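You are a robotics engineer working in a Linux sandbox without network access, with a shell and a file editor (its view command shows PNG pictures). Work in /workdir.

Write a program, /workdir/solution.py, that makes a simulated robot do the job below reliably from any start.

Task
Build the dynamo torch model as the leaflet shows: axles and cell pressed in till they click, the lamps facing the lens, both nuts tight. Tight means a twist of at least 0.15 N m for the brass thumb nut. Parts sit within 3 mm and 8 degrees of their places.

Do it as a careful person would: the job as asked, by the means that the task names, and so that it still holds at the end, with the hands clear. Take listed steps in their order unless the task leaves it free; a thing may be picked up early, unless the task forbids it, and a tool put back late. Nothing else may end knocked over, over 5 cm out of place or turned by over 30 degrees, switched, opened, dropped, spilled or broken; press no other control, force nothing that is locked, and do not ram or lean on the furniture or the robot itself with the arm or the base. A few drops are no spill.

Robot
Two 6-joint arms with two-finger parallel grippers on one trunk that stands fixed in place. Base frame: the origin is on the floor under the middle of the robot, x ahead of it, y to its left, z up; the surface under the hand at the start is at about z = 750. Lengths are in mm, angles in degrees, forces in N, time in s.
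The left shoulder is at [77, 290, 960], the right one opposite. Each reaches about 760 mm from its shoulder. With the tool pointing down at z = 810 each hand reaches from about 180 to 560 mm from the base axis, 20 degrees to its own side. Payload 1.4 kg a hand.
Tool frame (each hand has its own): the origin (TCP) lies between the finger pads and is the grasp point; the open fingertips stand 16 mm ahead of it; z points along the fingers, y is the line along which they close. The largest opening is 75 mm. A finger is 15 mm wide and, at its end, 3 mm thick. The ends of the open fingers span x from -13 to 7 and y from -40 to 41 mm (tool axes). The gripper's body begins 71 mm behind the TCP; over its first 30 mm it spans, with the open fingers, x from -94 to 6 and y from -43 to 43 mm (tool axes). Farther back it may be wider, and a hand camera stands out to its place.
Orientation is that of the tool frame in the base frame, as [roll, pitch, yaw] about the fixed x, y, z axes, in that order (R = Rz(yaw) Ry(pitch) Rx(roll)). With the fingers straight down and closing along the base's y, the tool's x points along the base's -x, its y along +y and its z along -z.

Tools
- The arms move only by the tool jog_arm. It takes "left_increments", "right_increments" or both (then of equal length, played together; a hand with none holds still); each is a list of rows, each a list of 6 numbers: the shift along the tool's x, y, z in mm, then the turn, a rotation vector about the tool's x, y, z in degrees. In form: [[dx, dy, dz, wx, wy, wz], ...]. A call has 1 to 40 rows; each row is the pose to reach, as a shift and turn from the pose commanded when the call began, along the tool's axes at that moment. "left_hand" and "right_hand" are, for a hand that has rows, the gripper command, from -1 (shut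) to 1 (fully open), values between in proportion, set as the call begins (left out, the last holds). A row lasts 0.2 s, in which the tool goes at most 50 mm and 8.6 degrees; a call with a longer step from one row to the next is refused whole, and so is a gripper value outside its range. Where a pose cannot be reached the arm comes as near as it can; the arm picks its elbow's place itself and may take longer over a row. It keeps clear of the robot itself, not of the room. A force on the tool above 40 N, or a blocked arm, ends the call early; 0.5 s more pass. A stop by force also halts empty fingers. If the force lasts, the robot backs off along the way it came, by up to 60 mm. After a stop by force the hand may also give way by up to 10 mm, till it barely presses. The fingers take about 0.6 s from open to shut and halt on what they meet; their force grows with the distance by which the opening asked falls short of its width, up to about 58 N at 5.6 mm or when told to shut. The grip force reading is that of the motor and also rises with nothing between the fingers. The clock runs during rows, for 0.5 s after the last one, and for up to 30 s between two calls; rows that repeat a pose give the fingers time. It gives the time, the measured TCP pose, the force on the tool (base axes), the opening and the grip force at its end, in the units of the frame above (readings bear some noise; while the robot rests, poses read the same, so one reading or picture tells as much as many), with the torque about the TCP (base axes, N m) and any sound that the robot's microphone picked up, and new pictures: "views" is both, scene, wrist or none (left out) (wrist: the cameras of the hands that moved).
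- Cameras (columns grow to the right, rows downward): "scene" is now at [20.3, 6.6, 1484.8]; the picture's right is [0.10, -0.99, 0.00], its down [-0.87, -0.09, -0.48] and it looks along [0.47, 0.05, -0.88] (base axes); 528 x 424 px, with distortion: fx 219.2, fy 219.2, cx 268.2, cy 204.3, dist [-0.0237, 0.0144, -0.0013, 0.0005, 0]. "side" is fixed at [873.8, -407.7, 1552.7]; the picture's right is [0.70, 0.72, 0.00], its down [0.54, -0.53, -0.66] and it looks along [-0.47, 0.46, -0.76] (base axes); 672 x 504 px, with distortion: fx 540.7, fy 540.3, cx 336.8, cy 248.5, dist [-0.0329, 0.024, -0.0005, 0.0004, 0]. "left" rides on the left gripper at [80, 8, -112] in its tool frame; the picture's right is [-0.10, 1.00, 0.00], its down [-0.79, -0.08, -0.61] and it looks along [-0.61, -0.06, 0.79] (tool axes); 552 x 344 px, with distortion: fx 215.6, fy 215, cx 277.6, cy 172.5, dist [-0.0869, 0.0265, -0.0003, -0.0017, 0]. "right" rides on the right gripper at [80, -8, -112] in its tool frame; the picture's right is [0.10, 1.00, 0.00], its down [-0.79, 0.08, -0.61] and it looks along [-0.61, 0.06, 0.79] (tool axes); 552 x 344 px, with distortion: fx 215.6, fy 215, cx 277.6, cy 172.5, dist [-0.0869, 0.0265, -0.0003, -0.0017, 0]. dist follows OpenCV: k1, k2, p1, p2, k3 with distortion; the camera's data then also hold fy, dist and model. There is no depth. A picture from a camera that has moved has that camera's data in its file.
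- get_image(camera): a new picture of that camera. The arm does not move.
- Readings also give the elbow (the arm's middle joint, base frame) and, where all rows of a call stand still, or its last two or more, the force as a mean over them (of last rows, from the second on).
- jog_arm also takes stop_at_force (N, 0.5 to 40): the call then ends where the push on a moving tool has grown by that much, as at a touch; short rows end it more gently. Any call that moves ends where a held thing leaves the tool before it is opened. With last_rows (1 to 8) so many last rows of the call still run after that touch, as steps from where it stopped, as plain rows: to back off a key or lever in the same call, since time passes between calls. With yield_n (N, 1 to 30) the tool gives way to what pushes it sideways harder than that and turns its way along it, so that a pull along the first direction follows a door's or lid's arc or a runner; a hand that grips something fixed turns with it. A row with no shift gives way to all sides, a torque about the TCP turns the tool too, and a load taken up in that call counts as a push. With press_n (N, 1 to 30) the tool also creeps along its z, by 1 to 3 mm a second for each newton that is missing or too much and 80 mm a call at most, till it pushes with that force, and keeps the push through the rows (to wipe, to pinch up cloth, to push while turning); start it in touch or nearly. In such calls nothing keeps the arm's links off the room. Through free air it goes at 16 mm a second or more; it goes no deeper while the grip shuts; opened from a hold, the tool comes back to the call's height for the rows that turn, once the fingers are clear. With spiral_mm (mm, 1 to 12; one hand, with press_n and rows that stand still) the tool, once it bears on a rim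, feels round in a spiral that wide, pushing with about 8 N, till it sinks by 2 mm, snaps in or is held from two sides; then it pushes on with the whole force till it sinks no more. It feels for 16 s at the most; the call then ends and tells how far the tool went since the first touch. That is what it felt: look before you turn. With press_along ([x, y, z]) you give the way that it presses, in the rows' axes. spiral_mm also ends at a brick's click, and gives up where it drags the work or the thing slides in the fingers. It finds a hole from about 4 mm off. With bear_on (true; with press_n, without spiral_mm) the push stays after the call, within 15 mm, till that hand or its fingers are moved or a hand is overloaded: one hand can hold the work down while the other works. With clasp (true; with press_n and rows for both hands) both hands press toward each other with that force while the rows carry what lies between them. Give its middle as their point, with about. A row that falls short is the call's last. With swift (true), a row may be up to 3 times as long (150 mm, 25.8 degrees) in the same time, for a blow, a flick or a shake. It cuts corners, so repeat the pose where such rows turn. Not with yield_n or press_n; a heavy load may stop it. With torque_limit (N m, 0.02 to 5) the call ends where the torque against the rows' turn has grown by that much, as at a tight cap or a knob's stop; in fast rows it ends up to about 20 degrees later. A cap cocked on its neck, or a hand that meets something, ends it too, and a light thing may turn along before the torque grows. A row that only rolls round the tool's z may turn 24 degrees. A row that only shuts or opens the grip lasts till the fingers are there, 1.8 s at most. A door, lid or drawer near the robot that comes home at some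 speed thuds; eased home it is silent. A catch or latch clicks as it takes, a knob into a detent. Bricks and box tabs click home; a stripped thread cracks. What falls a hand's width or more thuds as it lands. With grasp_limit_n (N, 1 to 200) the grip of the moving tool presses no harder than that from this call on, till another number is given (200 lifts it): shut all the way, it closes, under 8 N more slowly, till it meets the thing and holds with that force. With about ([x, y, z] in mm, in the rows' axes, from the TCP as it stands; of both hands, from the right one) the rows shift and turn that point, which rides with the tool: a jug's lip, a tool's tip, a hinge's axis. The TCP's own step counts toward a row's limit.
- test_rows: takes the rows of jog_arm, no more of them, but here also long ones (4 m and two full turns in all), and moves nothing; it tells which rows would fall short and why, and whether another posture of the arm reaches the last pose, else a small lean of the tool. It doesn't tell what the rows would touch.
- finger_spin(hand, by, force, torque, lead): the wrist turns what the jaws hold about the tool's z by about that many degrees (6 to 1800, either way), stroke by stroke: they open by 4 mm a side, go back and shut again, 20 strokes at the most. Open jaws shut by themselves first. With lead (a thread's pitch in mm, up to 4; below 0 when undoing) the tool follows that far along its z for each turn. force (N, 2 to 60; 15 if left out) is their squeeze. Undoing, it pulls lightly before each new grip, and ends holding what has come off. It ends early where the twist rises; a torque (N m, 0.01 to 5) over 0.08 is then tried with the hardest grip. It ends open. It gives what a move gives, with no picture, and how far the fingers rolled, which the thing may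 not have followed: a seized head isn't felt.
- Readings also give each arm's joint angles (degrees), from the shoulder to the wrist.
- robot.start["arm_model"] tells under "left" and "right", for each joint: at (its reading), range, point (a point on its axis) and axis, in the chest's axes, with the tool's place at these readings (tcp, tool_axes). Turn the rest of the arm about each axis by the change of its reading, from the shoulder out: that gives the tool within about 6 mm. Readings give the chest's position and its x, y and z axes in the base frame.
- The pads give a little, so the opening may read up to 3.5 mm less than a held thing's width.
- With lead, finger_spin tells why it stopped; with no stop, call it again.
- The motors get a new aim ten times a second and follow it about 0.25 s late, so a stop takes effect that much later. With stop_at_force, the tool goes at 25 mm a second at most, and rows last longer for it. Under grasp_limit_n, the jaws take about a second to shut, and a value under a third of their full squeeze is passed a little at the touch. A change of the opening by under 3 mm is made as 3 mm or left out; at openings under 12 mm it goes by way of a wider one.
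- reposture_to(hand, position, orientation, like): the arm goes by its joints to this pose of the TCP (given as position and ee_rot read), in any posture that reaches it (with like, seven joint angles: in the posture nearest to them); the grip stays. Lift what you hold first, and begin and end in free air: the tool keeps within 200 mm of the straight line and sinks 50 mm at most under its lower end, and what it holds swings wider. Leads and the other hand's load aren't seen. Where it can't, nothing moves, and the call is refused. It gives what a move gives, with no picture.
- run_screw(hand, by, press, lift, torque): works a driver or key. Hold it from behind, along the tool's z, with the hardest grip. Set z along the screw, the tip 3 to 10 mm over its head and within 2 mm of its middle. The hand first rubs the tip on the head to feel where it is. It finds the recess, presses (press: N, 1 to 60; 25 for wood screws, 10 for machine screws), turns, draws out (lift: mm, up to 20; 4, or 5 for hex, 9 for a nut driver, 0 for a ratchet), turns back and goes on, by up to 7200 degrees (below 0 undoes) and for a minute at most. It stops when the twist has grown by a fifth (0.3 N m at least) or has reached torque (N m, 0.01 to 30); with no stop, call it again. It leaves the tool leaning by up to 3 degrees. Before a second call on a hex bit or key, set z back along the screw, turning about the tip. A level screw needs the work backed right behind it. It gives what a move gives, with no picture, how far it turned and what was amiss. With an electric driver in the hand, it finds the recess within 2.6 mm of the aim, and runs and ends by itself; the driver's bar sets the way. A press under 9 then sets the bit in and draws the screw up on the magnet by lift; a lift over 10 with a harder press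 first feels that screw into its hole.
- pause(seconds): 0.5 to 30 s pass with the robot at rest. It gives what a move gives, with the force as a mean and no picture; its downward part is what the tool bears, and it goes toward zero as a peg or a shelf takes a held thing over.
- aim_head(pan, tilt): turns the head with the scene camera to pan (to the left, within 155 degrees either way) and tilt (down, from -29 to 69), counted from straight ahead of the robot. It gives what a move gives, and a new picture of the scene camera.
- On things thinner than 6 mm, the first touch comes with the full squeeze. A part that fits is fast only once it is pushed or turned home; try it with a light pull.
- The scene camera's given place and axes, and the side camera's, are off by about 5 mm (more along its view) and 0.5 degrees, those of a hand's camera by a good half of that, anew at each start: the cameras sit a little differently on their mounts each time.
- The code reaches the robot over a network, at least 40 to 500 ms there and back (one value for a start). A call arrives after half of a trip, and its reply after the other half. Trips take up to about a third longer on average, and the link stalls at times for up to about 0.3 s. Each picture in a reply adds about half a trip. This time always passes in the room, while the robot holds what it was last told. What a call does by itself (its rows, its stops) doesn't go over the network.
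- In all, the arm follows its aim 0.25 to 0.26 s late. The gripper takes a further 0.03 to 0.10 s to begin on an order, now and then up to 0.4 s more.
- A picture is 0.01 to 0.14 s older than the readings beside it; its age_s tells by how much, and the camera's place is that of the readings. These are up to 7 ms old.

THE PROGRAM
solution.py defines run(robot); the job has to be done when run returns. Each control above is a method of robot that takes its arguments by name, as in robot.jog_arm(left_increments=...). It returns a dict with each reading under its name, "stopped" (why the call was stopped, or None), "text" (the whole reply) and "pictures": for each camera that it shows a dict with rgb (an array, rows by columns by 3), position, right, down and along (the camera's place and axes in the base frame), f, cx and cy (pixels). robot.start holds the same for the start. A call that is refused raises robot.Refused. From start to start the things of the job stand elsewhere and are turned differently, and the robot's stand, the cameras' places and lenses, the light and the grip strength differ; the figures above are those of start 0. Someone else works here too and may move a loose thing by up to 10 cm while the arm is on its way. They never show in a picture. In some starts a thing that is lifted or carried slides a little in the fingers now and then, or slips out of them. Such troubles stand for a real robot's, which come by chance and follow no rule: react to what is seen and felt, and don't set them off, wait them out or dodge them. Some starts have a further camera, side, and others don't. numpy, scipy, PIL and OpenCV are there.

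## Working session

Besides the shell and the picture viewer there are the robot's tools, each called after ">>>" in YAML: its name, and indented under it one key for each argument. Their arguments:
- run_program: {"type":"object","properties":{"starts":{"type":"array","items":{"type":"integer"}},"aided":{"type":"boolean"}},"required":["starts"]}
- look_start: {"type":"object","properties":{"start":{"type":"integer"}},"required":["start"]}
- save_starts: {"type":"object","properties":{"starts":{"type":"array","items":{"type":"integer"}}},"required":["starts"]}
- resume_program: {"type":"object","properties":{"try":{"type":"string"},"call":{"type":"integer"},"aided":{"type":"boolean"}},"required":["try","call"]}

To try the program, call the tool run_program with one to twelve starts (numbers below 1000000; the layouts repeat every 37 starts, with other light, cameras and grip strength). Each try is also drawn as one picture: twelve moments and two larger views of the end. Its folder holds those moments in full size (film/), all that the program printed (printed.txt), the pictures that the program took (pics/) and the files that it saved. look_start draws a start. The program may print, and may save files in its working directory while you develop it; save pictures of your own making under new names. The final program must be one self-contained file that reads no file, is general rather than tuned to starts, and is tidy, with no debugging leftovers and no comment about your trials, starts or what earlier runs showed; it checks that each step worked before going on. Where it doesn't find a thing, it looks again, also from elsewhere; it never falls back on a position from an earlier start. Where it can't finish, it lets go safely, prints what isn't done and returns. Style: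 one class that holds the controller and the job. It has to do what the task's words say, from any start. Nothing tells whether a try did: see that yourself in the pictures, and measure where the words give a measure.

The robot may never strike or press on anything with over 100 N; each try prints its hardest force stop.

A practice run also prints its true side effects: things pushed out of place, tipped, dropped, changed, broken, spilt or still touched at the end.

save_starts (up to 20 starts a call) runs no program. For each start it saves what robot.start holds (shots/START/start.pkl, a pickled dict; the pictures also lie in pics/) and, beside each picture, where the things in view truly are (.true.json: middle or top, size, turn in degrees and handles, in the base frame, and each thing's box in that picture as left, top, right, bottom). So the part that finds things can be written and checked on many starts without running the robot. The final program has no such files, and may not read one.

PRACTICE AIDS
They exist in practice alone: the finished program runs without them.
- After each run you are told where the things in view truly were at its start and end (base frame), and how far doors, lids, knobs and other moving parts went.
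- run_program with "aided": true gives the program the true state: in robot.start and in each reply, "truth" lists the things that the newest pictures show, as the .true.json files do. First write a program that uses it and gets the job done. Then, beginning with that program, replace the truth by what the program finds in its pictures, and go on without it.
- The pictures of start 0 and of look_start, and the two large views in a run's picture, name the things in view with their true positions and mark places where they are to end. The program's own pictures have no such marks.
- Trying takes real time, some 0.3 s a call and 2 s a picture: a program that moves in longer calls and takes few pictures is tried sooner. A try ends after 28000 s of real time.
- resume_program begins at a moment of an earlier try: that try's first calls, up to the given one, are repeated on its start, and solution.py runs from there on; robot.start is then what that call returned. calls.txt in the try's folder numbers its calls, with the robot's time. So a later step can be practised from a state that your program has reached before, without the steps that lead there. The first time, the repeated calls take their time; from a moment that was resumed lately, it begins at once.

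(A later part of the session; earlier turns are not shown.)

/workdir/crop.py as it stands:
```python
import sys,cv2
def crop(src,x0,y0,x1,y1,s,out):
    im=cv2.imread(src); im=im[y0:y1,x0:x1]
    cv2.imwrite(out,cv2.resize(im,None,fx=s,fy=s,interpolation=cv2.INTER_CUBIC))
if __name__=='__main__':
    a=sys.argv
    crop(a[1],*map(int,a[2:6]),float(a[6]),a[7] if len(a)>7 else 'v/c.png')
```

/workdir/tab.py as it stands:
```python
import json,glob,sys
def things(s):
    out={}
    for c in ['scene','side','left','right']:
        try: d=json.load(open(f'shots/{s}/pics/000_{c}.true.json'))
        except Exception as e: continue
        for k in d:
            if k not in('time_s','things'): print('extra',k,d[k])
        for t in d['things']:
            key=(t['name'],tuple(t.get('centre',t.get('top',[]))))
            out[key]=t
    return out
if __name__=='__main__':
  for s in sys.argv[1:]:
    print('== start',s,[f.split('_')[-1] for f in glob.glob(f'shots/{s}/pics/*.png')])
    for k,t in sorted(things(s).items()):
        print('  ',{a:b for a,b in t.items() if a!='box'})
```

```bash
cd /workdir; head -c 3000 runs/004_start1/printed.txt; ls runs/004_start1 runs/004_start1/*/; cat runs/004_start1/calls.txt | cut -c1-200 | head -8
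```

```text
/workdir/runs/004_start1 ['.link', 'solution.py', 'printed.txt', 'pics'] 2 ['Refused', 'start']
right [ 280 -300  985] err [-0.5 -1.5  0.6] [-0.7 -0.1 -0. ] F [0.5, -0.3, -0.4] None t 2.7 wall 1.8
t: 2.7
left_position: [304.4, 135.9, 985.0]
left_ee_rot: [-179.8, 0.0, -180.0]
left_wrist_force: [-1.4, -0.2, -0.2]
left_mean force: [0.17, 0.04, -0.15]
left_ft_torque: [-0.01, 0.03, 0.0]
left_gripper_width: 75.0
left_grasp_force: 0.2
left_joint angles: [29.5, 12.9, 0.0, 89.0, 77.9, 89.8, 29.5]
left_elbow: [128.9, 260.9, 1216.9]
right_position: [279.5, -301.5, 985.6]
right_ee_rot: [-179.3, 0.1, -180.0]
right_wrist_force: [0.5, -0.3, -0.4]
right_mean force: [0.16, -0.15, -0.27]
right_ft_torque: [-0.04, 0.0, 0.0]
right_gripper_width: 75.0
right_grasp_force: 0.1
right_joint angles: [0.1, -2.0, 0.0, 105.3, 76.6, 90.7, 0.1]
right_elbow: [70.9, -300.0, 1224.1]
right joints allow a turn about the tool's z of: [120.0, -120.0]
chest position: [0.1, -0.1, 960.0]
chest axes: [[1.0, 0.0, 0.0], [0.0, 1.0, 0.0], [0.0, 0.0, 1.0]]
head pan, tilt: [19.7, 66.1]
dict_keys(['stopped', 'text', 't', 'left_position', 'left_ee_rot', 'left_wrist_force', 'left_mean force', 'left_ft_torque', 'left_gripper_width', 'left_grasp_force', 'left_joint angles', 'left_elbow', 'right_position', 'right_ee_rot', 'right_wrist_force', 'right_mean force', 'right_ft_torque', 'right_gripper_width', 'right_grasp_force', 'right_joint angles', 'right_elbow', "right joints allow a turn about the tool's z of", 'chest position', 'chest axes', 'head pan, tilt', 'truth', 'pictures'])
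left hand would fall short: row 2 (row 2: joint 4 at its end (1 is at the shoulder); short by 433.0 mm and 0.0 degrees; no clear posture reaches the last pose from here)
left [695 260 990] err [-36.3 -11.4  -3.2] [-0.   4.2 -0. ] F [-1.3, -0.1, -0.3] None t 6.3 wall 2.7
left [695 160 990] err [-38.7  64.6  -6.8] [ 0.   4.6 -0.1] F [0.4, 0.1, -0.5] None t 7.6 wall 1.6
left [695  60 990] err [-39.8 148.7  -9. ] [-0.1  4.5 -0.1] F [-0.6, 0.0, -0.7] None t 8.7 wall 1.2
left [695 -20 990] err [-40.1 219.7 -11.2] [-0.1  4.5 -0.3] F [0.2, 0.0, -0.2] None t 9.8 wall 1.1
left [645 -20 900] err [-46.8 221.3  -5.8] [-0.1  4.1 -0.3] F [0.8, -0.3, -0.7] None t 11.9 wall 1.7
left [645  60 900] err [-47.2 221.4  -6.3] [-0.1  4.1  0.1] F [-1.4, 0.1, 0.1] None t 13.9 wall 1.8
left [645 160 900] err [-47.2 220.1   0.5] [-0.1  3.1  0.1] F [-1.0, 0.0, 0.1] None t 16.0 wall 1.7
left [645 260 900] err [-4.720e+01  2.192e+02 -1.000e-01] [-0.1  3.4  0.1] F [-0.5, -0.3, 0.2] None t 18.1 wall 1.8
left [605 260 830] err [-51.5 219.6  -2.4] [-0.3  3.9  0. ] F [0.9, 0.7, -0.6] None t 20.0 wall 1.9
left [605 160 830] err [-49.7 218.6  -1.8] [-0.3  3.8 -0.4] F [2.0, -0.2, 0.0] None t 22.0 wall 2.2
left [605  60 830] err [-51.8 217.6  -1.9] [-0.2  3.8 -0.3] F [0.5, -0.1, -0.9] None t 24.1 wall 1.9
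left [605 -20 830] err [-51.4 218.2   3.1] [-0.3  3.2 -0.3] F [-0.3, 0.8, 0.2] None t 26.1 wall 1.9
t: 26.1
left_position: [553.6, 198.2, 833.1]
left_ee_rot: [-1runs/004_start1:
calls.txt
film
film.png
pics
printed.txt
solution.py

runs/004_start1/film/:
00_0s.png
01_6s.png
02_6s.png
03_12s.png
04_18s.png
05_24s.png
06_24s.png
07_29s.png
08_36s.png
09_39s.png
10_39s.png
11_39s.png

runs/004_start1/pics/:
000_left.json
000_left.png
000_right.json
000_right.png
000_scene.json
000_scene.png
000_side.json
000_side.png
003_left.json
003_left.png
005_left.json
005_left.png
006_left.json
006_left.png
007_left.json
007_left.png
008_left.json
008_left.png
010_left.json
010_left.png
011_left.json
011_left.png
012_left.json
012_left.png
014_left.json
014_left.png
015_left.json
015_left.png
016_left.json
016_left.png
018_left.json
018_left.png
019_left.json
019_left.png
021_left.json
021_left.png
022_left.json
022_left.png
023_left.json
023_left.png
025_left.json
025_left.png
025_scene.json
025_scene.png
1 2.7 s jog_arm
2 2.9 s test_rows
3 6.3 s jog_arm
4 7.6 s jog_arm
5 8.7 s jog_arm
6 9.8 s jog_arm
7 11.9 s jog_arm
8 13.9 s jog_arm
```

View /workdir/runs/004_start1/film.png

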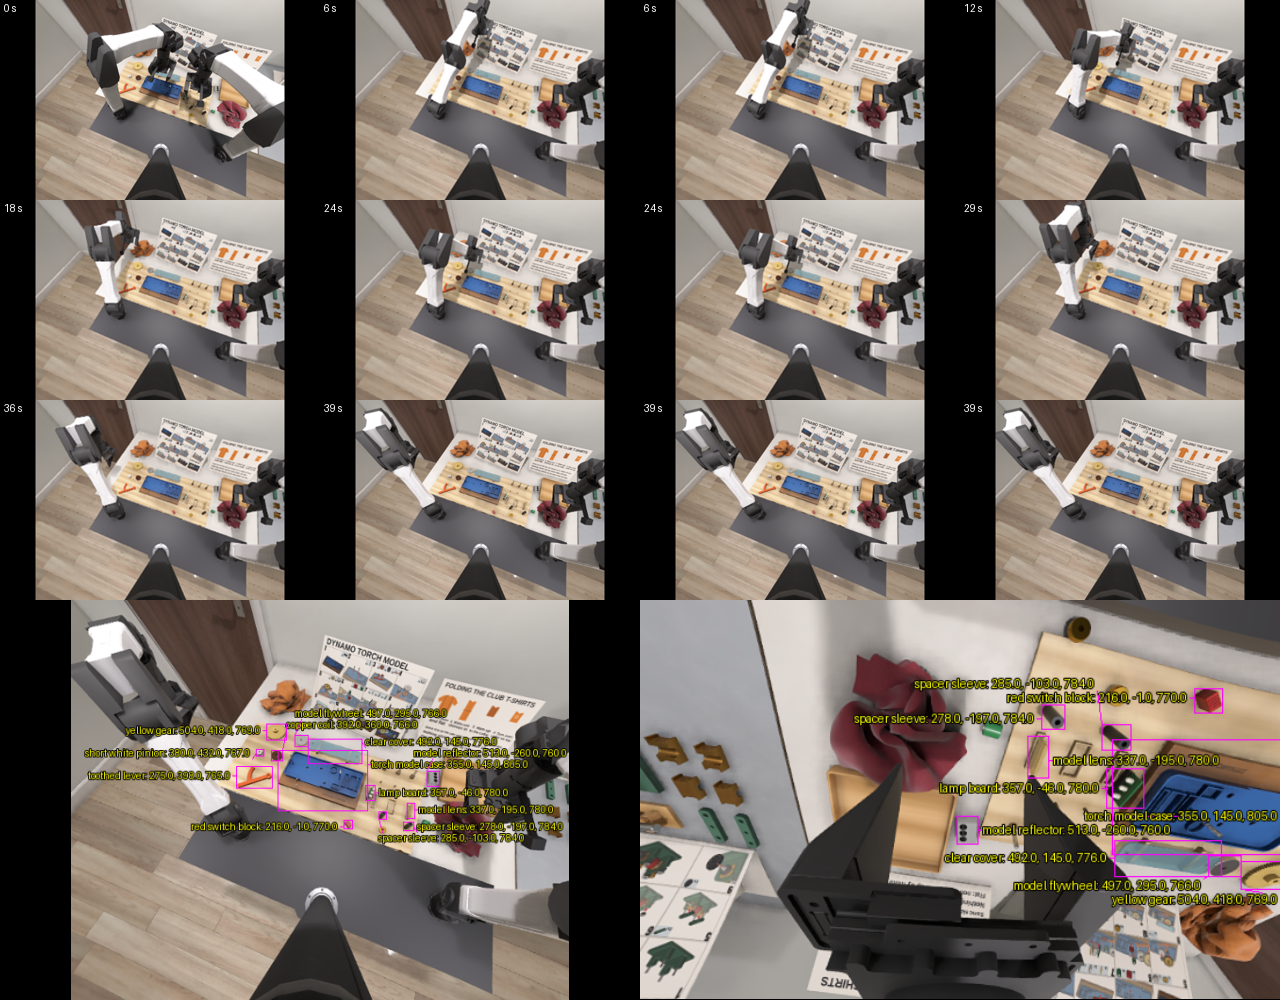

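```bash
cd /workdir; cat > mont.py <<'E'
import sys,cv2,numpy as np
def mont(files,cols,s=1,rot=False,out='v/m.png',crop=None):
    ims=[]
    for f in files:
        im=cv2.imread(f) if isinstance(f,str) else f
        if crop: im=im[crop[1]:crop[3],crop[0]:crop[2]]
        if rot: im=im[::-1,::-1]
        im=cv2.resize(im,None,fx=s,fy=s,interpolation=cv2.INTER_CUBIC if s>1 else cv2.INTER_AREA)
        if isinstance(f,str): cv2.putText(im,f.split('/')[-1][:-4],(2,12),0,.45,(0,255,255),1)
        ims.append(im)
    H=max(i.shape[0] for i in ims); W=max(i.shape[1] for i in ims)
    rows=-(-len(ims)//cols); M=np.zeros((rows*H,cols*W,3),np.uint8)
    for k,i in enumerate(ims): M[k//cols*H:k//cols*H+i.shape[0],k%cols*W:k%cols*W+i.shape[1]]=i
    cv2.imwrite(out,M)
if __name__=='__main__':
    import argparse
    p=argparse.ArgumentParser(); p.add_argument('f',nargs='+'); p.add_argument('-c',type=int,default=2); p.add_argument('-s',type=float,default=1); p.add_argument('-r',action='store_true'); p.add_argument('-o',default='v/m.png'); p.add_argument('-k',type=int,nargs=4)
    a=p.parse_args(); mont(a.f,a.c,a.s,a.r,a.o,a.k)
E
python3 mont.py runs/004_start1/pics/{003,008,010,018}_left.png -r -s 1.3
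```

```text
(no output)
```

View /workdir/v/m.png

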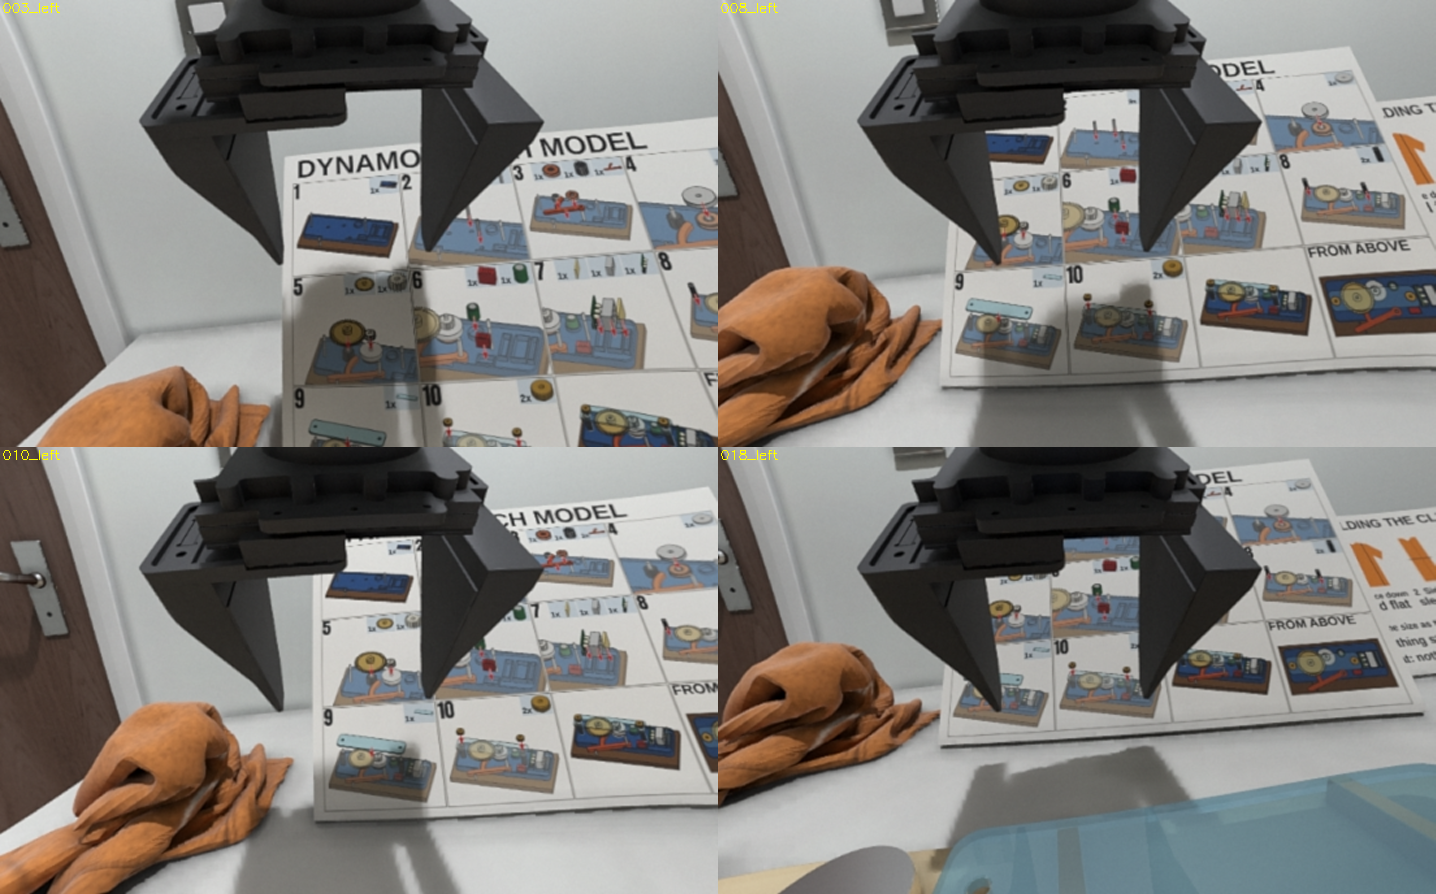

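```bash
cd /workdir; cat > lib.py <<'E'
import numpy as np, pickle, os, time
from scipy.spatial.transform import Rotation as Rot
np.set_printoptions(precision=2,suppress=True,linewidth=160)
def rot(rpy): return Rot.from_euler('xyz',rpy,degrees=True).as_matrix()
def rv(v): return Rot.from_rotvec(np.asarray(v,float),degrees=True).as_matrix()
def vr(R): return Rot.from_matrix(R).as_rotvec(degrees=True)
DOWN=np.diag([-1.,1,-1])
def Rz(a): return rv([0,0,a])
def Ry(a): return rv([0,a,0])
def Rx(a): return rv([a,0,0])
J=[0,1,3,4,5,6]
class Arm:
    def __init__(s,start,h):
        m=start['arm_model'][h]; s.c=np.array(start['chest position'],float)
        s.q0=np.array(m['at'])[J]; s.rng=np.array(m['range'])[J]; s.pt=np.array(m['point'])[J]+s.c; s.ax=np.array(m['axis'])[J]
        s.ax/=np.linalg.norm(s.ax,axis=1)[:,None]
        s.tcp=np.array(m['tcp'])+s.c; s.R0=Rot.from_matrix(np.array(m['tool_axes']).T).as_matrix()
    def fk(s,q,jac=False):
        R=np.eye(3); t=np.zeros(3); A=[];P=[]
        Rs=Rot.from_rotvec(s.ax*np.radians(q-s.q0)[:,None]).as_matrix()
        for i in range(6):
            A.append(R@s.ax[i]); P.append(R@s.pt[i]+t)
            t=t+R@(s.pt[i]-Rs[i]@s.pt[i]); R=R@Rs[i]
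        p=R@s.tcp+t; R=R@s.R0
        if not jac: return p,R
        A=np.array(A);P=np.array(P)
        return p,R,np.vstack([np.cross(A,p-P).T*np.pi/180,A.T]),P
    def ik(s,p,R,q=None,margin=0):
        q=(s.q0 if q is None else q).copy()
        for i in range(60):
            pp,RR,Jm,_=s.fk(q,True); e=np.r_[p-pp,vr(R@RR.T)*3]; Jm[3:]*=3
            if np.abs(e).max()<.02: break
            d=np.linalg.solve(Jm.T@Jm+.05*np.eye(6),Jm.T@e); d*=min(1,20/np.abs(d).max())
            q=np.clip(q+d,s.rng[:,0]+margin,s.rng[:,1]-margin)
        return q,np.linalg.norm(e)
class C:
    def __init__(s,robot):
        s.r=robot; s.last=robot.start; s.log=[]
        s.cmd={h:s.meas(h) for h in('left','right')}
        if 'arm_model' in robot.start: s.arm={h:Arm(robot.start,h) for h in('left','right')}
    def meas(s,h): return np.array(s.last[h+'_position'],float),rot(s.last[h+'_ee_rot'])
    def q(s,h): return np.array(s.last[h+'_joint angles'])[J]
    def rec(s,tag=None):
        s.log.append(dict(s.last,tag=tag,cmd=dict(s.cmd)))
    def save(s): pickle.dump(s.log,open('log.pkl','wb'))
    def move(s,h,p,R,step=30,hold=2,tag=None,quiet=False,**kw):
        p=np.array(p,float)
        q,e=s.arm[h].ik(p,R,s.q(h),1)
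        if e>1: print('unreachable',h,p,q,e); return None
        p0,R0=s.cmd[h]; d=R0.T@(p-p0); w=vr(R0.T@R)
        n=int(max(1,np.ceil(np.linalg.norm(d)/step),np.ceil(np.linalg.norm(w)/7)))
        rows=[list(np.r_[d,w]*(i+1)/n) for i in range(n)]; rows+=[rows[-1]]*hold
        t=time.time()
        s.last=s.r.jog_arm(**{h+'_increments':[[float(x) for x in r] for r in rows]},**kw)
        s.cmd[h]=(p,R); s.rec(tag)
        pm,Rm=s.meas(h); e=pm-p; er=vr(Rm@R.T)
        if not quiet: print(h,np.round(p),'err',e.round(1),er.round(1),'F',s.last[h+'_wrist_force'],s.last['stopped'],'t',s.last['t'],'wall %.1f'%(time.time()-t))
        if np.linalg.norm(e)>15: s.cmd[h]=(pm,Rm)
        return s.last
E
cat > solution.py <<'E'
import sys; sys.path.insert(0,'/workdir')
from lib import *
def run(robot):
    c=C(robot)
    c.move('right',[280,-300,985],DOWN)
    o=np.array([663,326,752.]); u=np.array([609-663,-91-326,0.]); u/=np.linalg.norm(u); v=np.array([812,305,1011.])-o; v-=u*(u@v); v/=np.linalg.norm(v); n=np.cross(v,u)
    if n[0]<0: n=-n
    print(n)
    R=np.array([-v,np.cross(n,-v),n]).T
    c.move('left',[520,250,950],R)
    for k,vv in enumerate((222,137,55)):
        for uu in (58,160,260,362)[::1 if k!=1 else -1]:
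            for dv in (28,):
                c.move('left',o+u*(uu+0)+v*(vv+dv)-n*32,R,views='wrist')
    c.move('left',[520,200,950],R)
    c.save()
E
```

```text
(no output)
```

>>> run_program:
  starts: [1]

```text
start 1: the program ran to its end; ended at 24 s after 10 calls; force stops 0; side effects: none; picture: runs/005_start1/film.png
truly, at the start (base frame, mm): torch model case middle [355.0, 145.0, 805.0], turned -90.0 degrees; toothed lever middle [275.0, 398.0, 765.0], turned -69.0 degrees; black pinion middle [162.0, 489.0, 761.0], turned -84.0 degrees; copper coil middle [392.0, 360.0, 766.0], turned -90.0 degrees; model flywheel middle [497.0, 295.0, 766.0], turned 89.0 degrees; short white pinion middle [380.0, 432.0, 767.0], turned -63.0 degrees; yellow gear middle [504.0, 418.0, 769.0], turned 55.0 degrees; red switch block middle [216.0, -1.0, 770.0], turned -126.0 degrees; lamp board middle [357.0, -46.0, 780.0], turned -99.0 degrees; model reflector middle [513.0, -260.0, 760.0], turned -79.0 degrees; model lens middle [337.0, -195.0, 780.0], turned -90.0 degrees; spacer sleeve middle [285.0, -103.0, 784.0], turned 24.0 degrees; spacer sleeve middle [278.0, -197.0, 784.0], turned 131.0 degrees; clear cover middle [492.0, 145.0, 776.0], turned -90.0 degrees; steel axle middle [487.0, -70.0, 787.0], turned -90.0 degrees; steel axle middle [487.0, -125.0, 787.0], turned -90.0 degrees
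truly, at the end (base frame, mm): torch model case middle [355.0, 145.0, 805.0], turned -90.0 degrees; toothed lever middle [275.0, 398.0, 765.0], turned -69.0 degrees; black pinion middle [162.0, 489.0, 761.0], turned -84.0 degrees; copper coil middle [392.0, 360.0, 766.0], turned -90.0 degrees; model flywheel middle [497.0, 295.0, 766.0], turned 89.0 degrees; short white pinion middle [380.0, 432.0, 767.0], turned -63.0 degrees; yellow gear middle [504.0, 418.0, 769.0], turned 55.0 degrees; red switch block middle [216.0, -1.0, 770.0], turned -126.0 degrees; lamp board middle [357.0, -46.0, 780.0], turned -99.0 degrees; model reflector middle [513.0, -260.0, 760.0], turned -79.0 degrees; model lens middle [337.0, -195.0, 780.0], turned -90.0 degrees; spacer sleeve middle [285.0, -103.0, 784.0], turned 24.0 degrees; spacer sleeve middle [278.0, -197.0, 784.0], turned 131.0 degrees; clear cover middle [492.0, 145.0, 776.0], turned -90.0 degrees; steel axle middle [487.0, -70.0, 787.0], turned -90.0 degrees; steel axle middle [487.0, -125.0, 787.0], turned -90.0 degrees
right [ 280. -300.  985.] err [-0.5 -1.5  0.6] [-0.7 -0.1 -0. ] F [0.5, -0.3, -0.4] None t 2.7 wall 1.9
[ 0.86 -0.11 -0.5 ]
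left [520. 250. 950.] err [-1.1  0.   2. ] [-0.1 -0.2 -0. ] F [0.1, -0.3, 0.3] None t 5.6 wall 1.9
unreachable left [752.65 255.91 984.24] [ 2.84 69.67 13.76 35.9  86.1  -2.24] 3.493725682297477
unreachable left [739.55 154.75 984.24] [13.04 69.74 13.76 35.71 94.84  2.78] 4.112217566115425
unreachable left [726.71  55.58 984.24] [ 22.68  75.51   3.8   39.32 102.94   7.4 ] 19.134562562488178
unreachable left [713.61 -45.58 984.24] [ 31.61  77.22   3.8   35.87 109.89  11.23] 44.04734016588175
unreachable left [671.27 -40.09 910.75] [ 33.46  77.55  13.76  31.25 112.27  13.71] 1.2688876201718133
left [684.  61. 911.] err [ 0.  -1.2  3.6] [-0.1 -0.3 -0.3] F [-0.7, 0.6, -0.2] None t 8.6 wall 2.7
left [697. 160. 911.] err [-1.2 -0.2 -4.1] [0.1 0.4 0.1] F [1.6, -1.8, 0.6] None t 10.7 wall 1.6
left [710. 261. 911.] err [-2.7 -1.4 -5.4] [-0.   0.6  0. ] F [0.9, -0.4, 0.1] None t 12.8 wall 1.8
left [669. 267. 840.] err [-3.4 -1.2 -7.5] [-0.1  0.7  0. ] F [0.5, 0.2, -0.2] None t 14.7 wall 1.8
left [656. 166. 840.] err [-0.7 -0.   1.1] [-0.1 -0.2 -0.4] F [0.0, 0.8, 0.1] None t 16.8 wall 1.8
left [644.  66. 840.] err [-1.1 -1.5  3.1] [-0.1 -0.3 -0.4] F [-0.8, 0.9, 0.2] None t 18.9 wall 2.0
left [630. -35. 840.] err [-0.7 -1.6  2.9] [-0.2 -0.2 -0.4] F [-1.5, 0.7, 0.3] None t 21.0 wall 1.8
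left [520. 200. 950.] err [ 2.8 -0.9 -1. ] [-0.1 -0.1 -0. ] F [1.6, -0.8, 0.6] None t 24.3 wall 2.3
```

```bash
cd /workdir; ls runs/005_start1/pics | grep left.png; python3 mont.py $(ls runs/005_start1/pics/*_left.png | tail -n +2 | head -6) -r -s 2 -k 110 0 470 230 -c 2
```

```text
000_left.png
004_left.png
005_left.png
007_left.png
008_left.png
009_left.png
011_left.png
012_left.png
```

View /workdir/v/m.png

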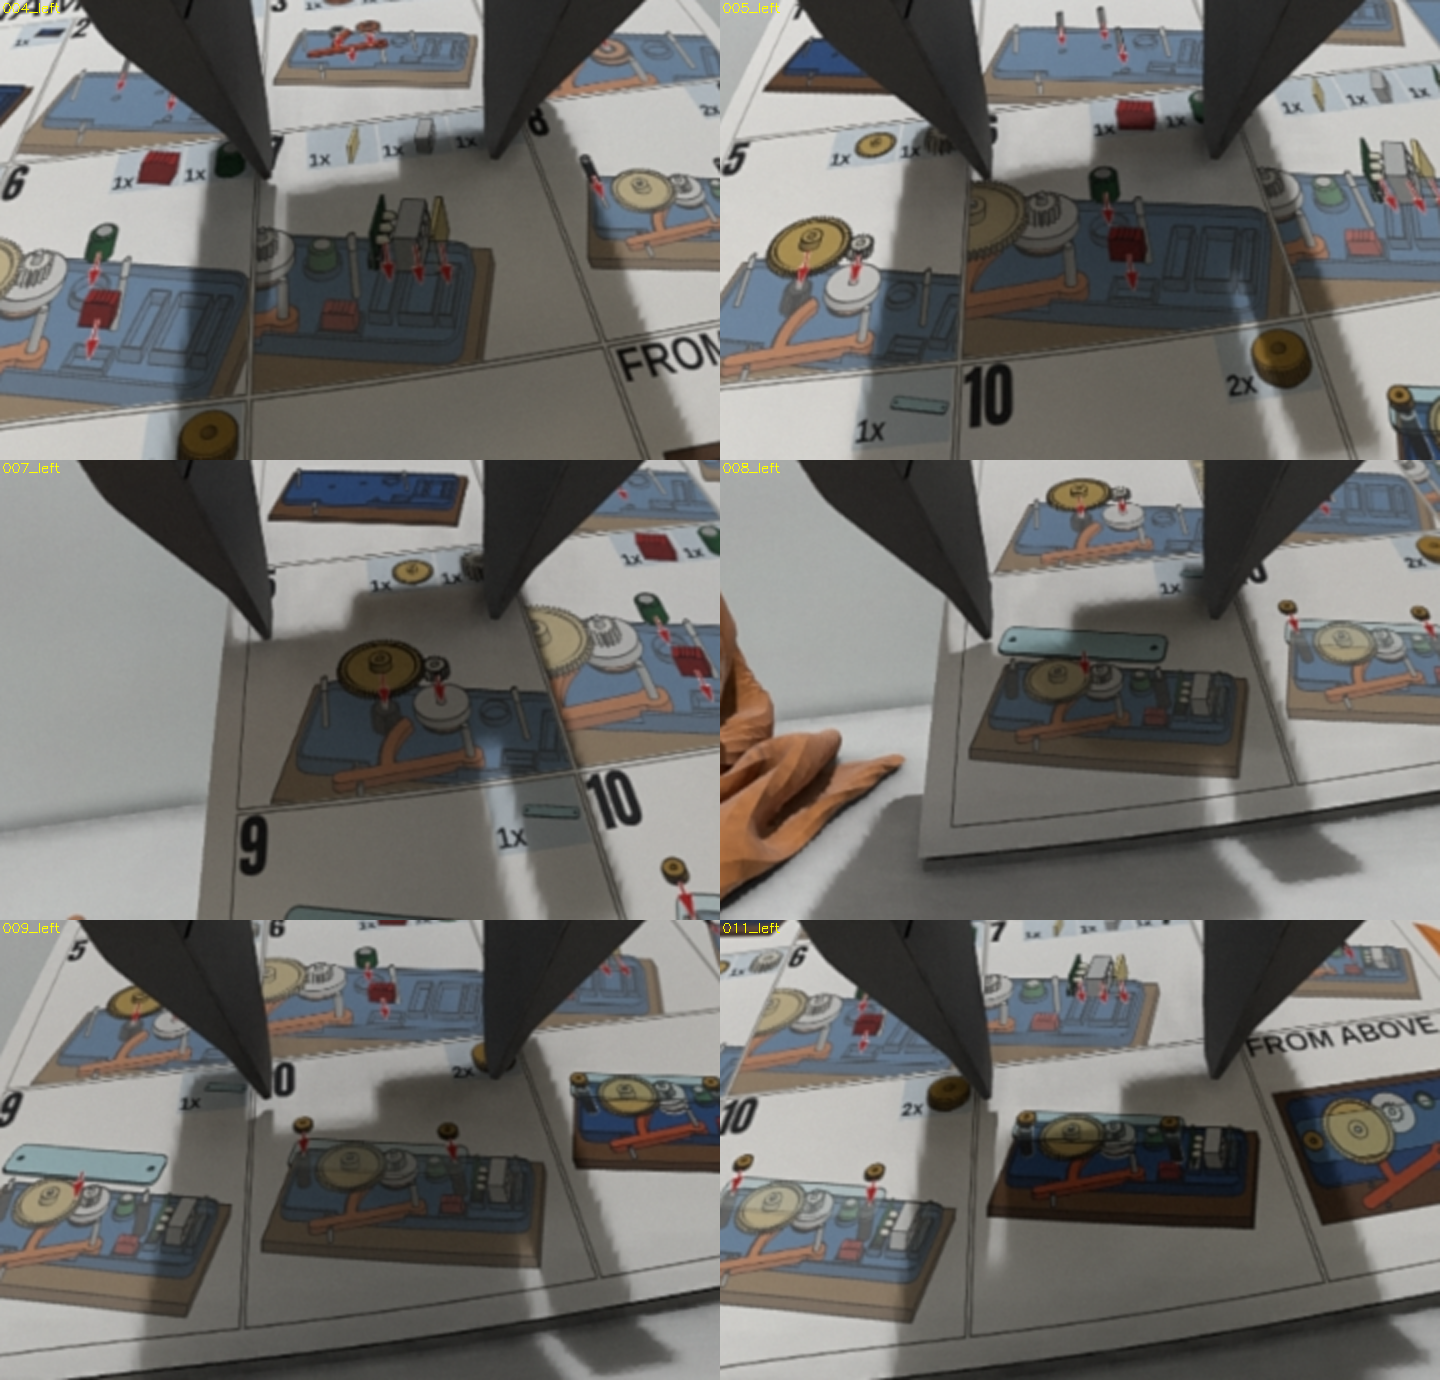

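```bash
cd /workdir; cat > solution.py <<'E'
import sys; sys.path.insert(0,'/workdir')
from lib import *
def run(robot):
    c=C(robot)
    c.move('right',[280,-300,985],DOWN)
    o=np.array([663,326,752.]); u=np.array([609-663,-91-326,0.]); u/=np.linalg.norm(u); v=np.array([812,305,1011.])-o; v-=u*(u@v); v/=np.linalg.norm(v); n=np.cross(v,u)
    if n[0]<0: n=-n
    R=np.array([-v,np.cross(n,-v),n]).T
    R2=Ry(-22)@R
    c.move('left',[520,250,980],R2)
    for uu in (70,170,270):
        c.move('left',o+u*(uu+0)+v*(262)-n*32,R2,views='wrist')
    c.move('left',[520,250,980],R2)
    c.move('left',[300,350,980],DOWN)
    c.move('right',[520,-150,980],R2)
    for uu,vv in ((360,262),(260,262),(360,175),(365,95)):
        c.move('right',o+u*(uu+0)+v*(vv)-n*32,R2 if vv>200 else R,views='wrist')
    c.move('right',[520,-150,950],R)
    c.move('right',[280,-300,985],DOWN)
    robot.aim_head(pan=10,tilt=55)
    c.save()
E
```

```text
(no output)
```

>>> run_program:
  starts: [1]
  aided: true

```text
start 1: the program ran to its end; ended at 38 s after 14 calls; force stops 0; side effects: none; picture: runs/006_start1/film.png
truly, at the start (base frame, mm): torch model case middle [355.0, 145.0, 805.0], turned -90.0 degrees; toothed lever middle [275.0, 398.0, 765.0], turned -69.0 degrees; black pinion middle [162.0, 489.0, 761.0], turned -84.0 degrees; copper coil middle [392.0, 360.0, 766.0], turned -90.0 degrees; model flywheel middle [497.0, 295.0, 766.0], turned 89.0 degrees; short white pinion middle [380.0, 432.0, 767.0], turned -63.0 degrees; yellow gear middle [504.0, 418.0, 769.0], turned 55.0 degrees; red switch block middle [216.0, -1.0, 770.0], turned -126.0 degrees; lamp board middle [357.0, -46.0, 780.0], turned -99.0 degrees; model reflector middle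 [513.0, -260.0, 760.0], turned -79.0 degrees; model lens middle [337.0, -195.0, 780.0], turned -90.0 degrees; spacer sleeve middle [285.0, -103.0, 784.0], turned 24.0 degrees; spacer sleeve middle [278.0, -197.0, 784.0], turned 131.0 degrees; clear cover middle [492.0, 145.0, 776.0], turned -90.0 degrees; steel axle middle [487.0, -70.0, 787.0], turned -90.0 degrees; steel axle middle [487.0, -125.0, 787.0], turned -90.0 degrees
truly, at the end (base frame, mm): torch model case middle [355.0, 145.0, 805.0], turned -90.0 degrees; toothed lever middle [275.0, 398.0, 765.0], turned -69.0 degrees; black pinion middle [162.0, 489.0, 761.0], turned -84.0 degrees; copper coil middle [392.0, 360.0, 766.0], turned -90.0 degrees; model flywheel middle [497.0, 295.0, 766.0], turned 89.0 degrees; short white pinion middle [380.0, 432.0, 767.0], turned -63.0 degrees; yellow gear middle [504.0, 418.0, 769.0], turned 55.0 degrees; red switch block middle [216.0, -1.0, 770.0], turned -126.0 degrees; lamp board middle [357.0, -46.0, 780.0], turned -99.0 degrees; model reflector middle [513.0, -260.0, 760.0], turned -79.0 degrees; model lens middle [337.0, -195.0, 780.0], turned -90.0 degrees; spacer sleeve middle [285.0, -103.0, 784.0], turned 24.0 degrees; spacer sleeve middle [278.0, -197.0, 784.0], turned 131.0 degrees; clear cover middle [492.0, 145.0, 776.0], turned -90.0 degrees; steel axle middle [487.0, -70.0, 787.0], turned -90.0 degrees; steel axle middle [487.0, -125.0, 787.0], turned -90.0 degrees
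right [ 280. -300.  985.] err [-0.5 -1.5  0.6] [-0.7 -0.1 -0. ] F [0.5, -0.3, -0.4] None t 2.7 wall 1.9
left [520. 250. 980.] err [-0.9 -0.8  1.9] [-0.3 -0.   0.1] F [0.0, -0.3, 0.3] None t 6.2 wall 2.6
left [757. 243. 995.] err [-0.9 -2.1  4.5] [-0.5 -0.3  0.1] F [-0.7, 0.1, -0.1] None t 9.0 wall 2.6
left [744. 144. 995.] err [-0.7 -0.3  3.3] [-0.1 -0.2 -0.2] F [0.1, -1.4, 0.7] None t 11.1 wall 1.9
left [731.  45. 995.] err [-2.2 -2.3  2.3] [-0.2 -0.3 -0.2] F [-0.3, 0.1, 0.1] None t 13.1 wall 2.0
left [520. 250. 980.] err [ 1.1 -0.6 -2.1] [-0.2  0.5  0.2] F [0.3, 0.2, 0.0] None t 16.4 wall 2.3
left [300. 350. 980.] err [ 0.2 -2.1  0.4] [-0.4  0.  -0.1] F [0.0, 0.7, -0.2] None t 20.0 wall 2.3
right [ 520. -150.  980.] err [0.4 0.1 2.2] [ 0.5 -0.2  0.2] F [1.2, 0.7, -0.2] None t 23.5 wall 2.7
right [720. -44. 995.] err [-1.3 -0.   2.5] [ 0.2 -0.4  0. ] F [-0.3, -0.4, 0.1] None t 26.3 wall 2.6
unreachable right [732.69  54.8  994.62] [ 35.37  80.56  10.3    6.64 129.13   8.48] 33.63289913729964
right [677. -39. 919.] err [-0.5 -1.   3.3] [-0.1 -0.3 -0.3] F [0.5, -0.2, 0.1] None t 28.4 wall 2.0
right [636. -39. 850.] err [ 1.   0.3 -3.7] [-0.1  0.2  0. ] F [1.7, 0.1, 0.4] None t 30.3 wall 1.9
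right [ 520. -150.  950.] err [ 1.5  1.5 -1.2] [-0.1 -0.1 -0.1] F [0.2, 1.2, -0.6] None t 33.0 wall 1.7
right [ 280. -300.  985.] err [-0.8 -0.9 -1.8] [-0.1  0.4 -0.2] F [-0.3, 0.1, -0.1] None t 36.1 wall 2.2
```

```bash
cd /workdir; ls runs/006_start1/pics | grep png | tr '\n' ' '; python3 mont.py $(ls runs/006_start1/pics/*_left.png | tail -n +2 | head -3) $(ls runs/006_start1/pics/*_right.png | tail -n +2 | head -3) -r -s 2.4 -k 130 0 430 200 -c 2
```

```text
000_left.png 000_right.png 000_scene.png 000_side.png 004_left.png 005_left.png 006_left.png 012_right.png 014_right.png 015_right.png 019_scene.png 
```

View /workdir/v/m.png

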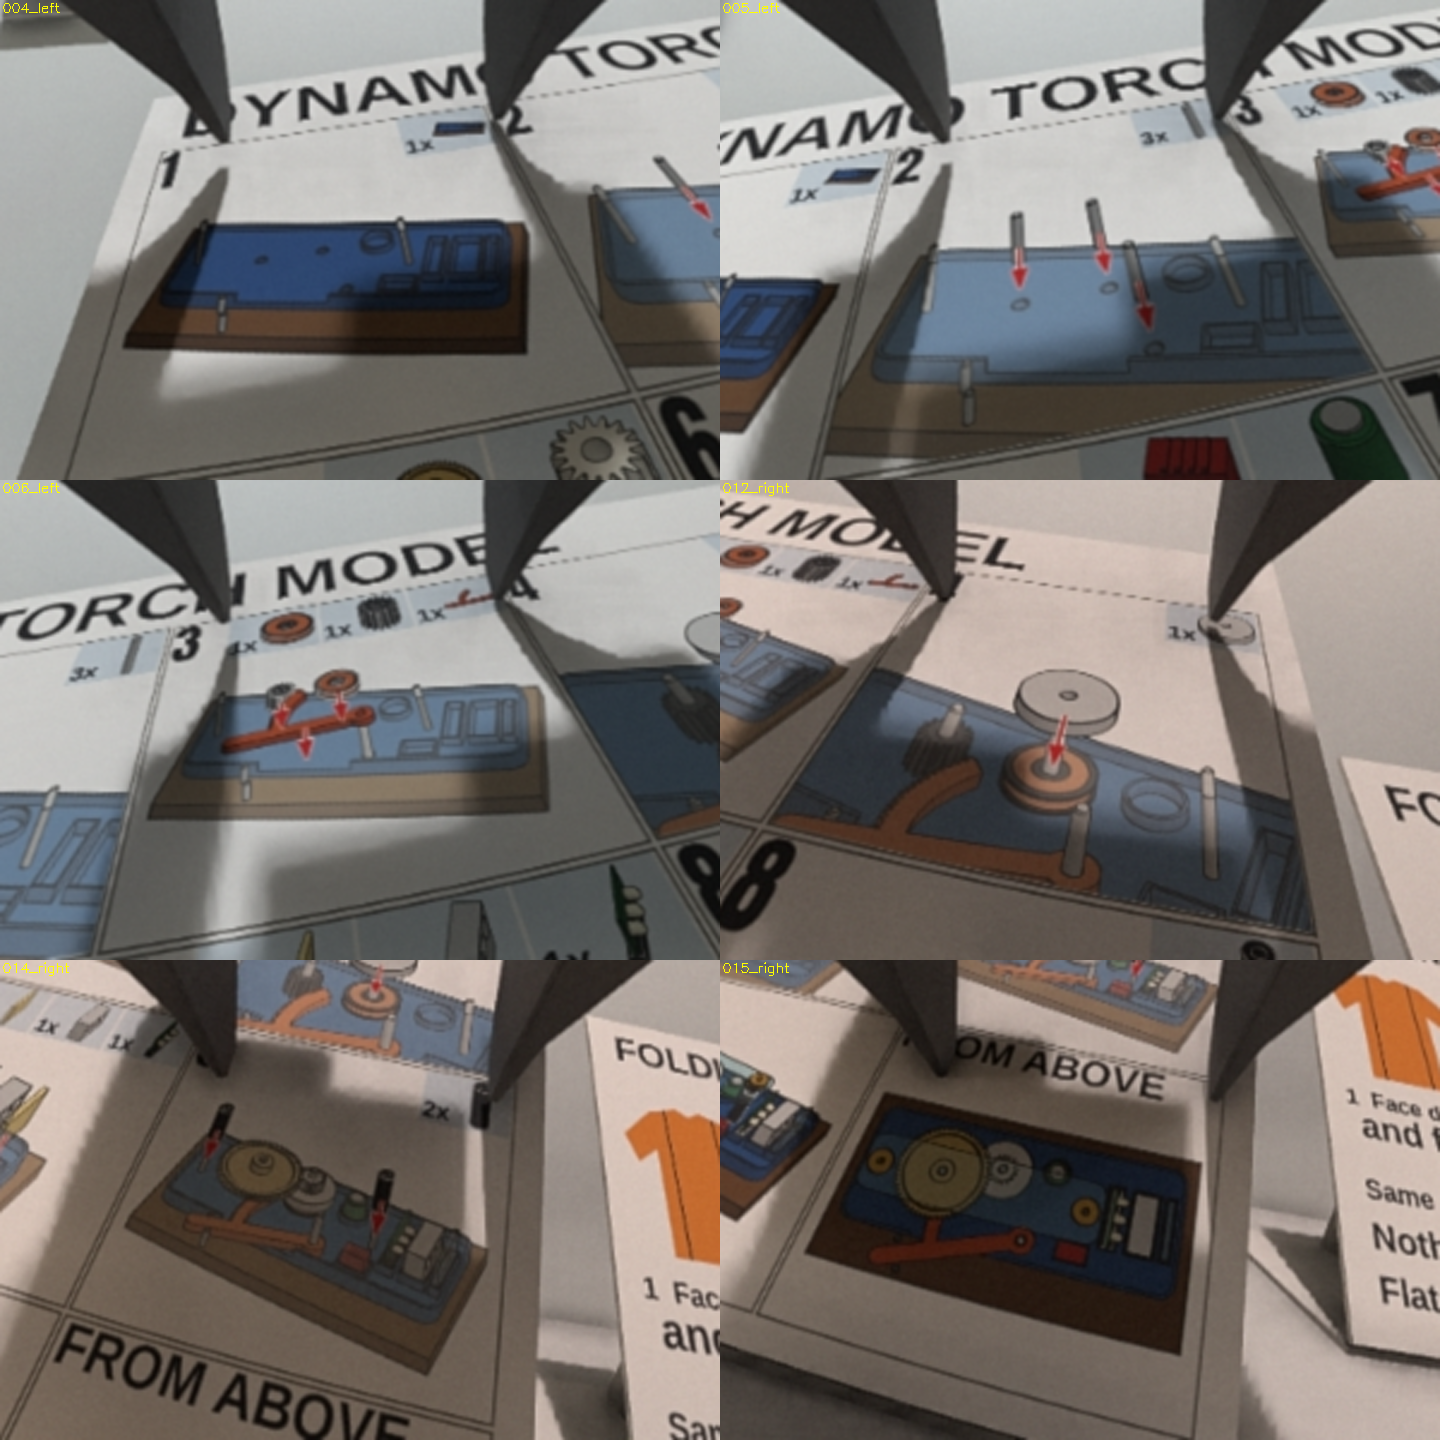

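```bash
cd /workdir
cat > solution.py <<'E'
import sys; sys.path.insert(0,'/workdir')
from lib import *
def look(c,h,t,yaw=0,tilt=0,dist=165,off=22,up=True):
    R=Rz(yaw)@Ry(-tilt)@DOWN
    cam=np.array([80,8 if h=='left' else -8,-112.])
    d=np.array([-np.sin(np.radians(off)),0,np.cos(np.radians(off))])
    p=np.array(t,float)-R@(cam+d*dist)
    p0=c.meas(h)[0]
    if up and np.linalg.norm((p-p0)[:2])>30 and min(p[2],p0[2])<885:
        c.move(h,[*p0[:2],max(p0[2],890)],c.cmd[h][1],quiet=True,hold=0); c.move(h,[*p[:2],max(p[2],890)],R,quiet=True,hold=0)
    return c.move(h,p,R,views='wrist',tag=str(t))
def run(robot):
    c=C(robot)
    c.move('right',[280,-300,985],DOWN)
    for y in (240,145,50):
        for yaw in (0,-60,60):
            look(c,'left',[365,y,790],yaw=yaw,dist=225,off=18)
    for y in (240,145,50):
        look(c,'left',[365,y,790],yaw=0,tilt=30,dist=190,off=22)
    for t in ([275,398,770],[392,380,770],[504,418,770],[497,295,770],[492,200,778],[492,90,778]):
        look(c,'left',t,dist=175,off=20)
    look(c,'left',[162,489,765],yaw=60,dist=175,off=20)
    look(c,'left',[162,489,765],yaw=110,dist=175,off=20)
    c.move('left',[300,300,985],DOWN)
    c.move('left',[300,400,985],DOWN)
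    for t in ([216,-1,775],[357,-46,790],[285,-103,800],[337,-195,790],[487,-100,800],[513,-260,770],[200,-200,765],[350,-290,765],[240,-130,770]):
        look(c,'right',t,dist=185,off=20)
    for t in ([357,-46,790],[337,-195,790],[487,-100,800],[513,-260,770],[350,-290,765]):
        look(c,'right',t,yaw=50,tilt=20,dist=185,off=20)
    c.move('right',[280,-300,985],DOWN)
    c.save()
E
```

```text
(no output)
```

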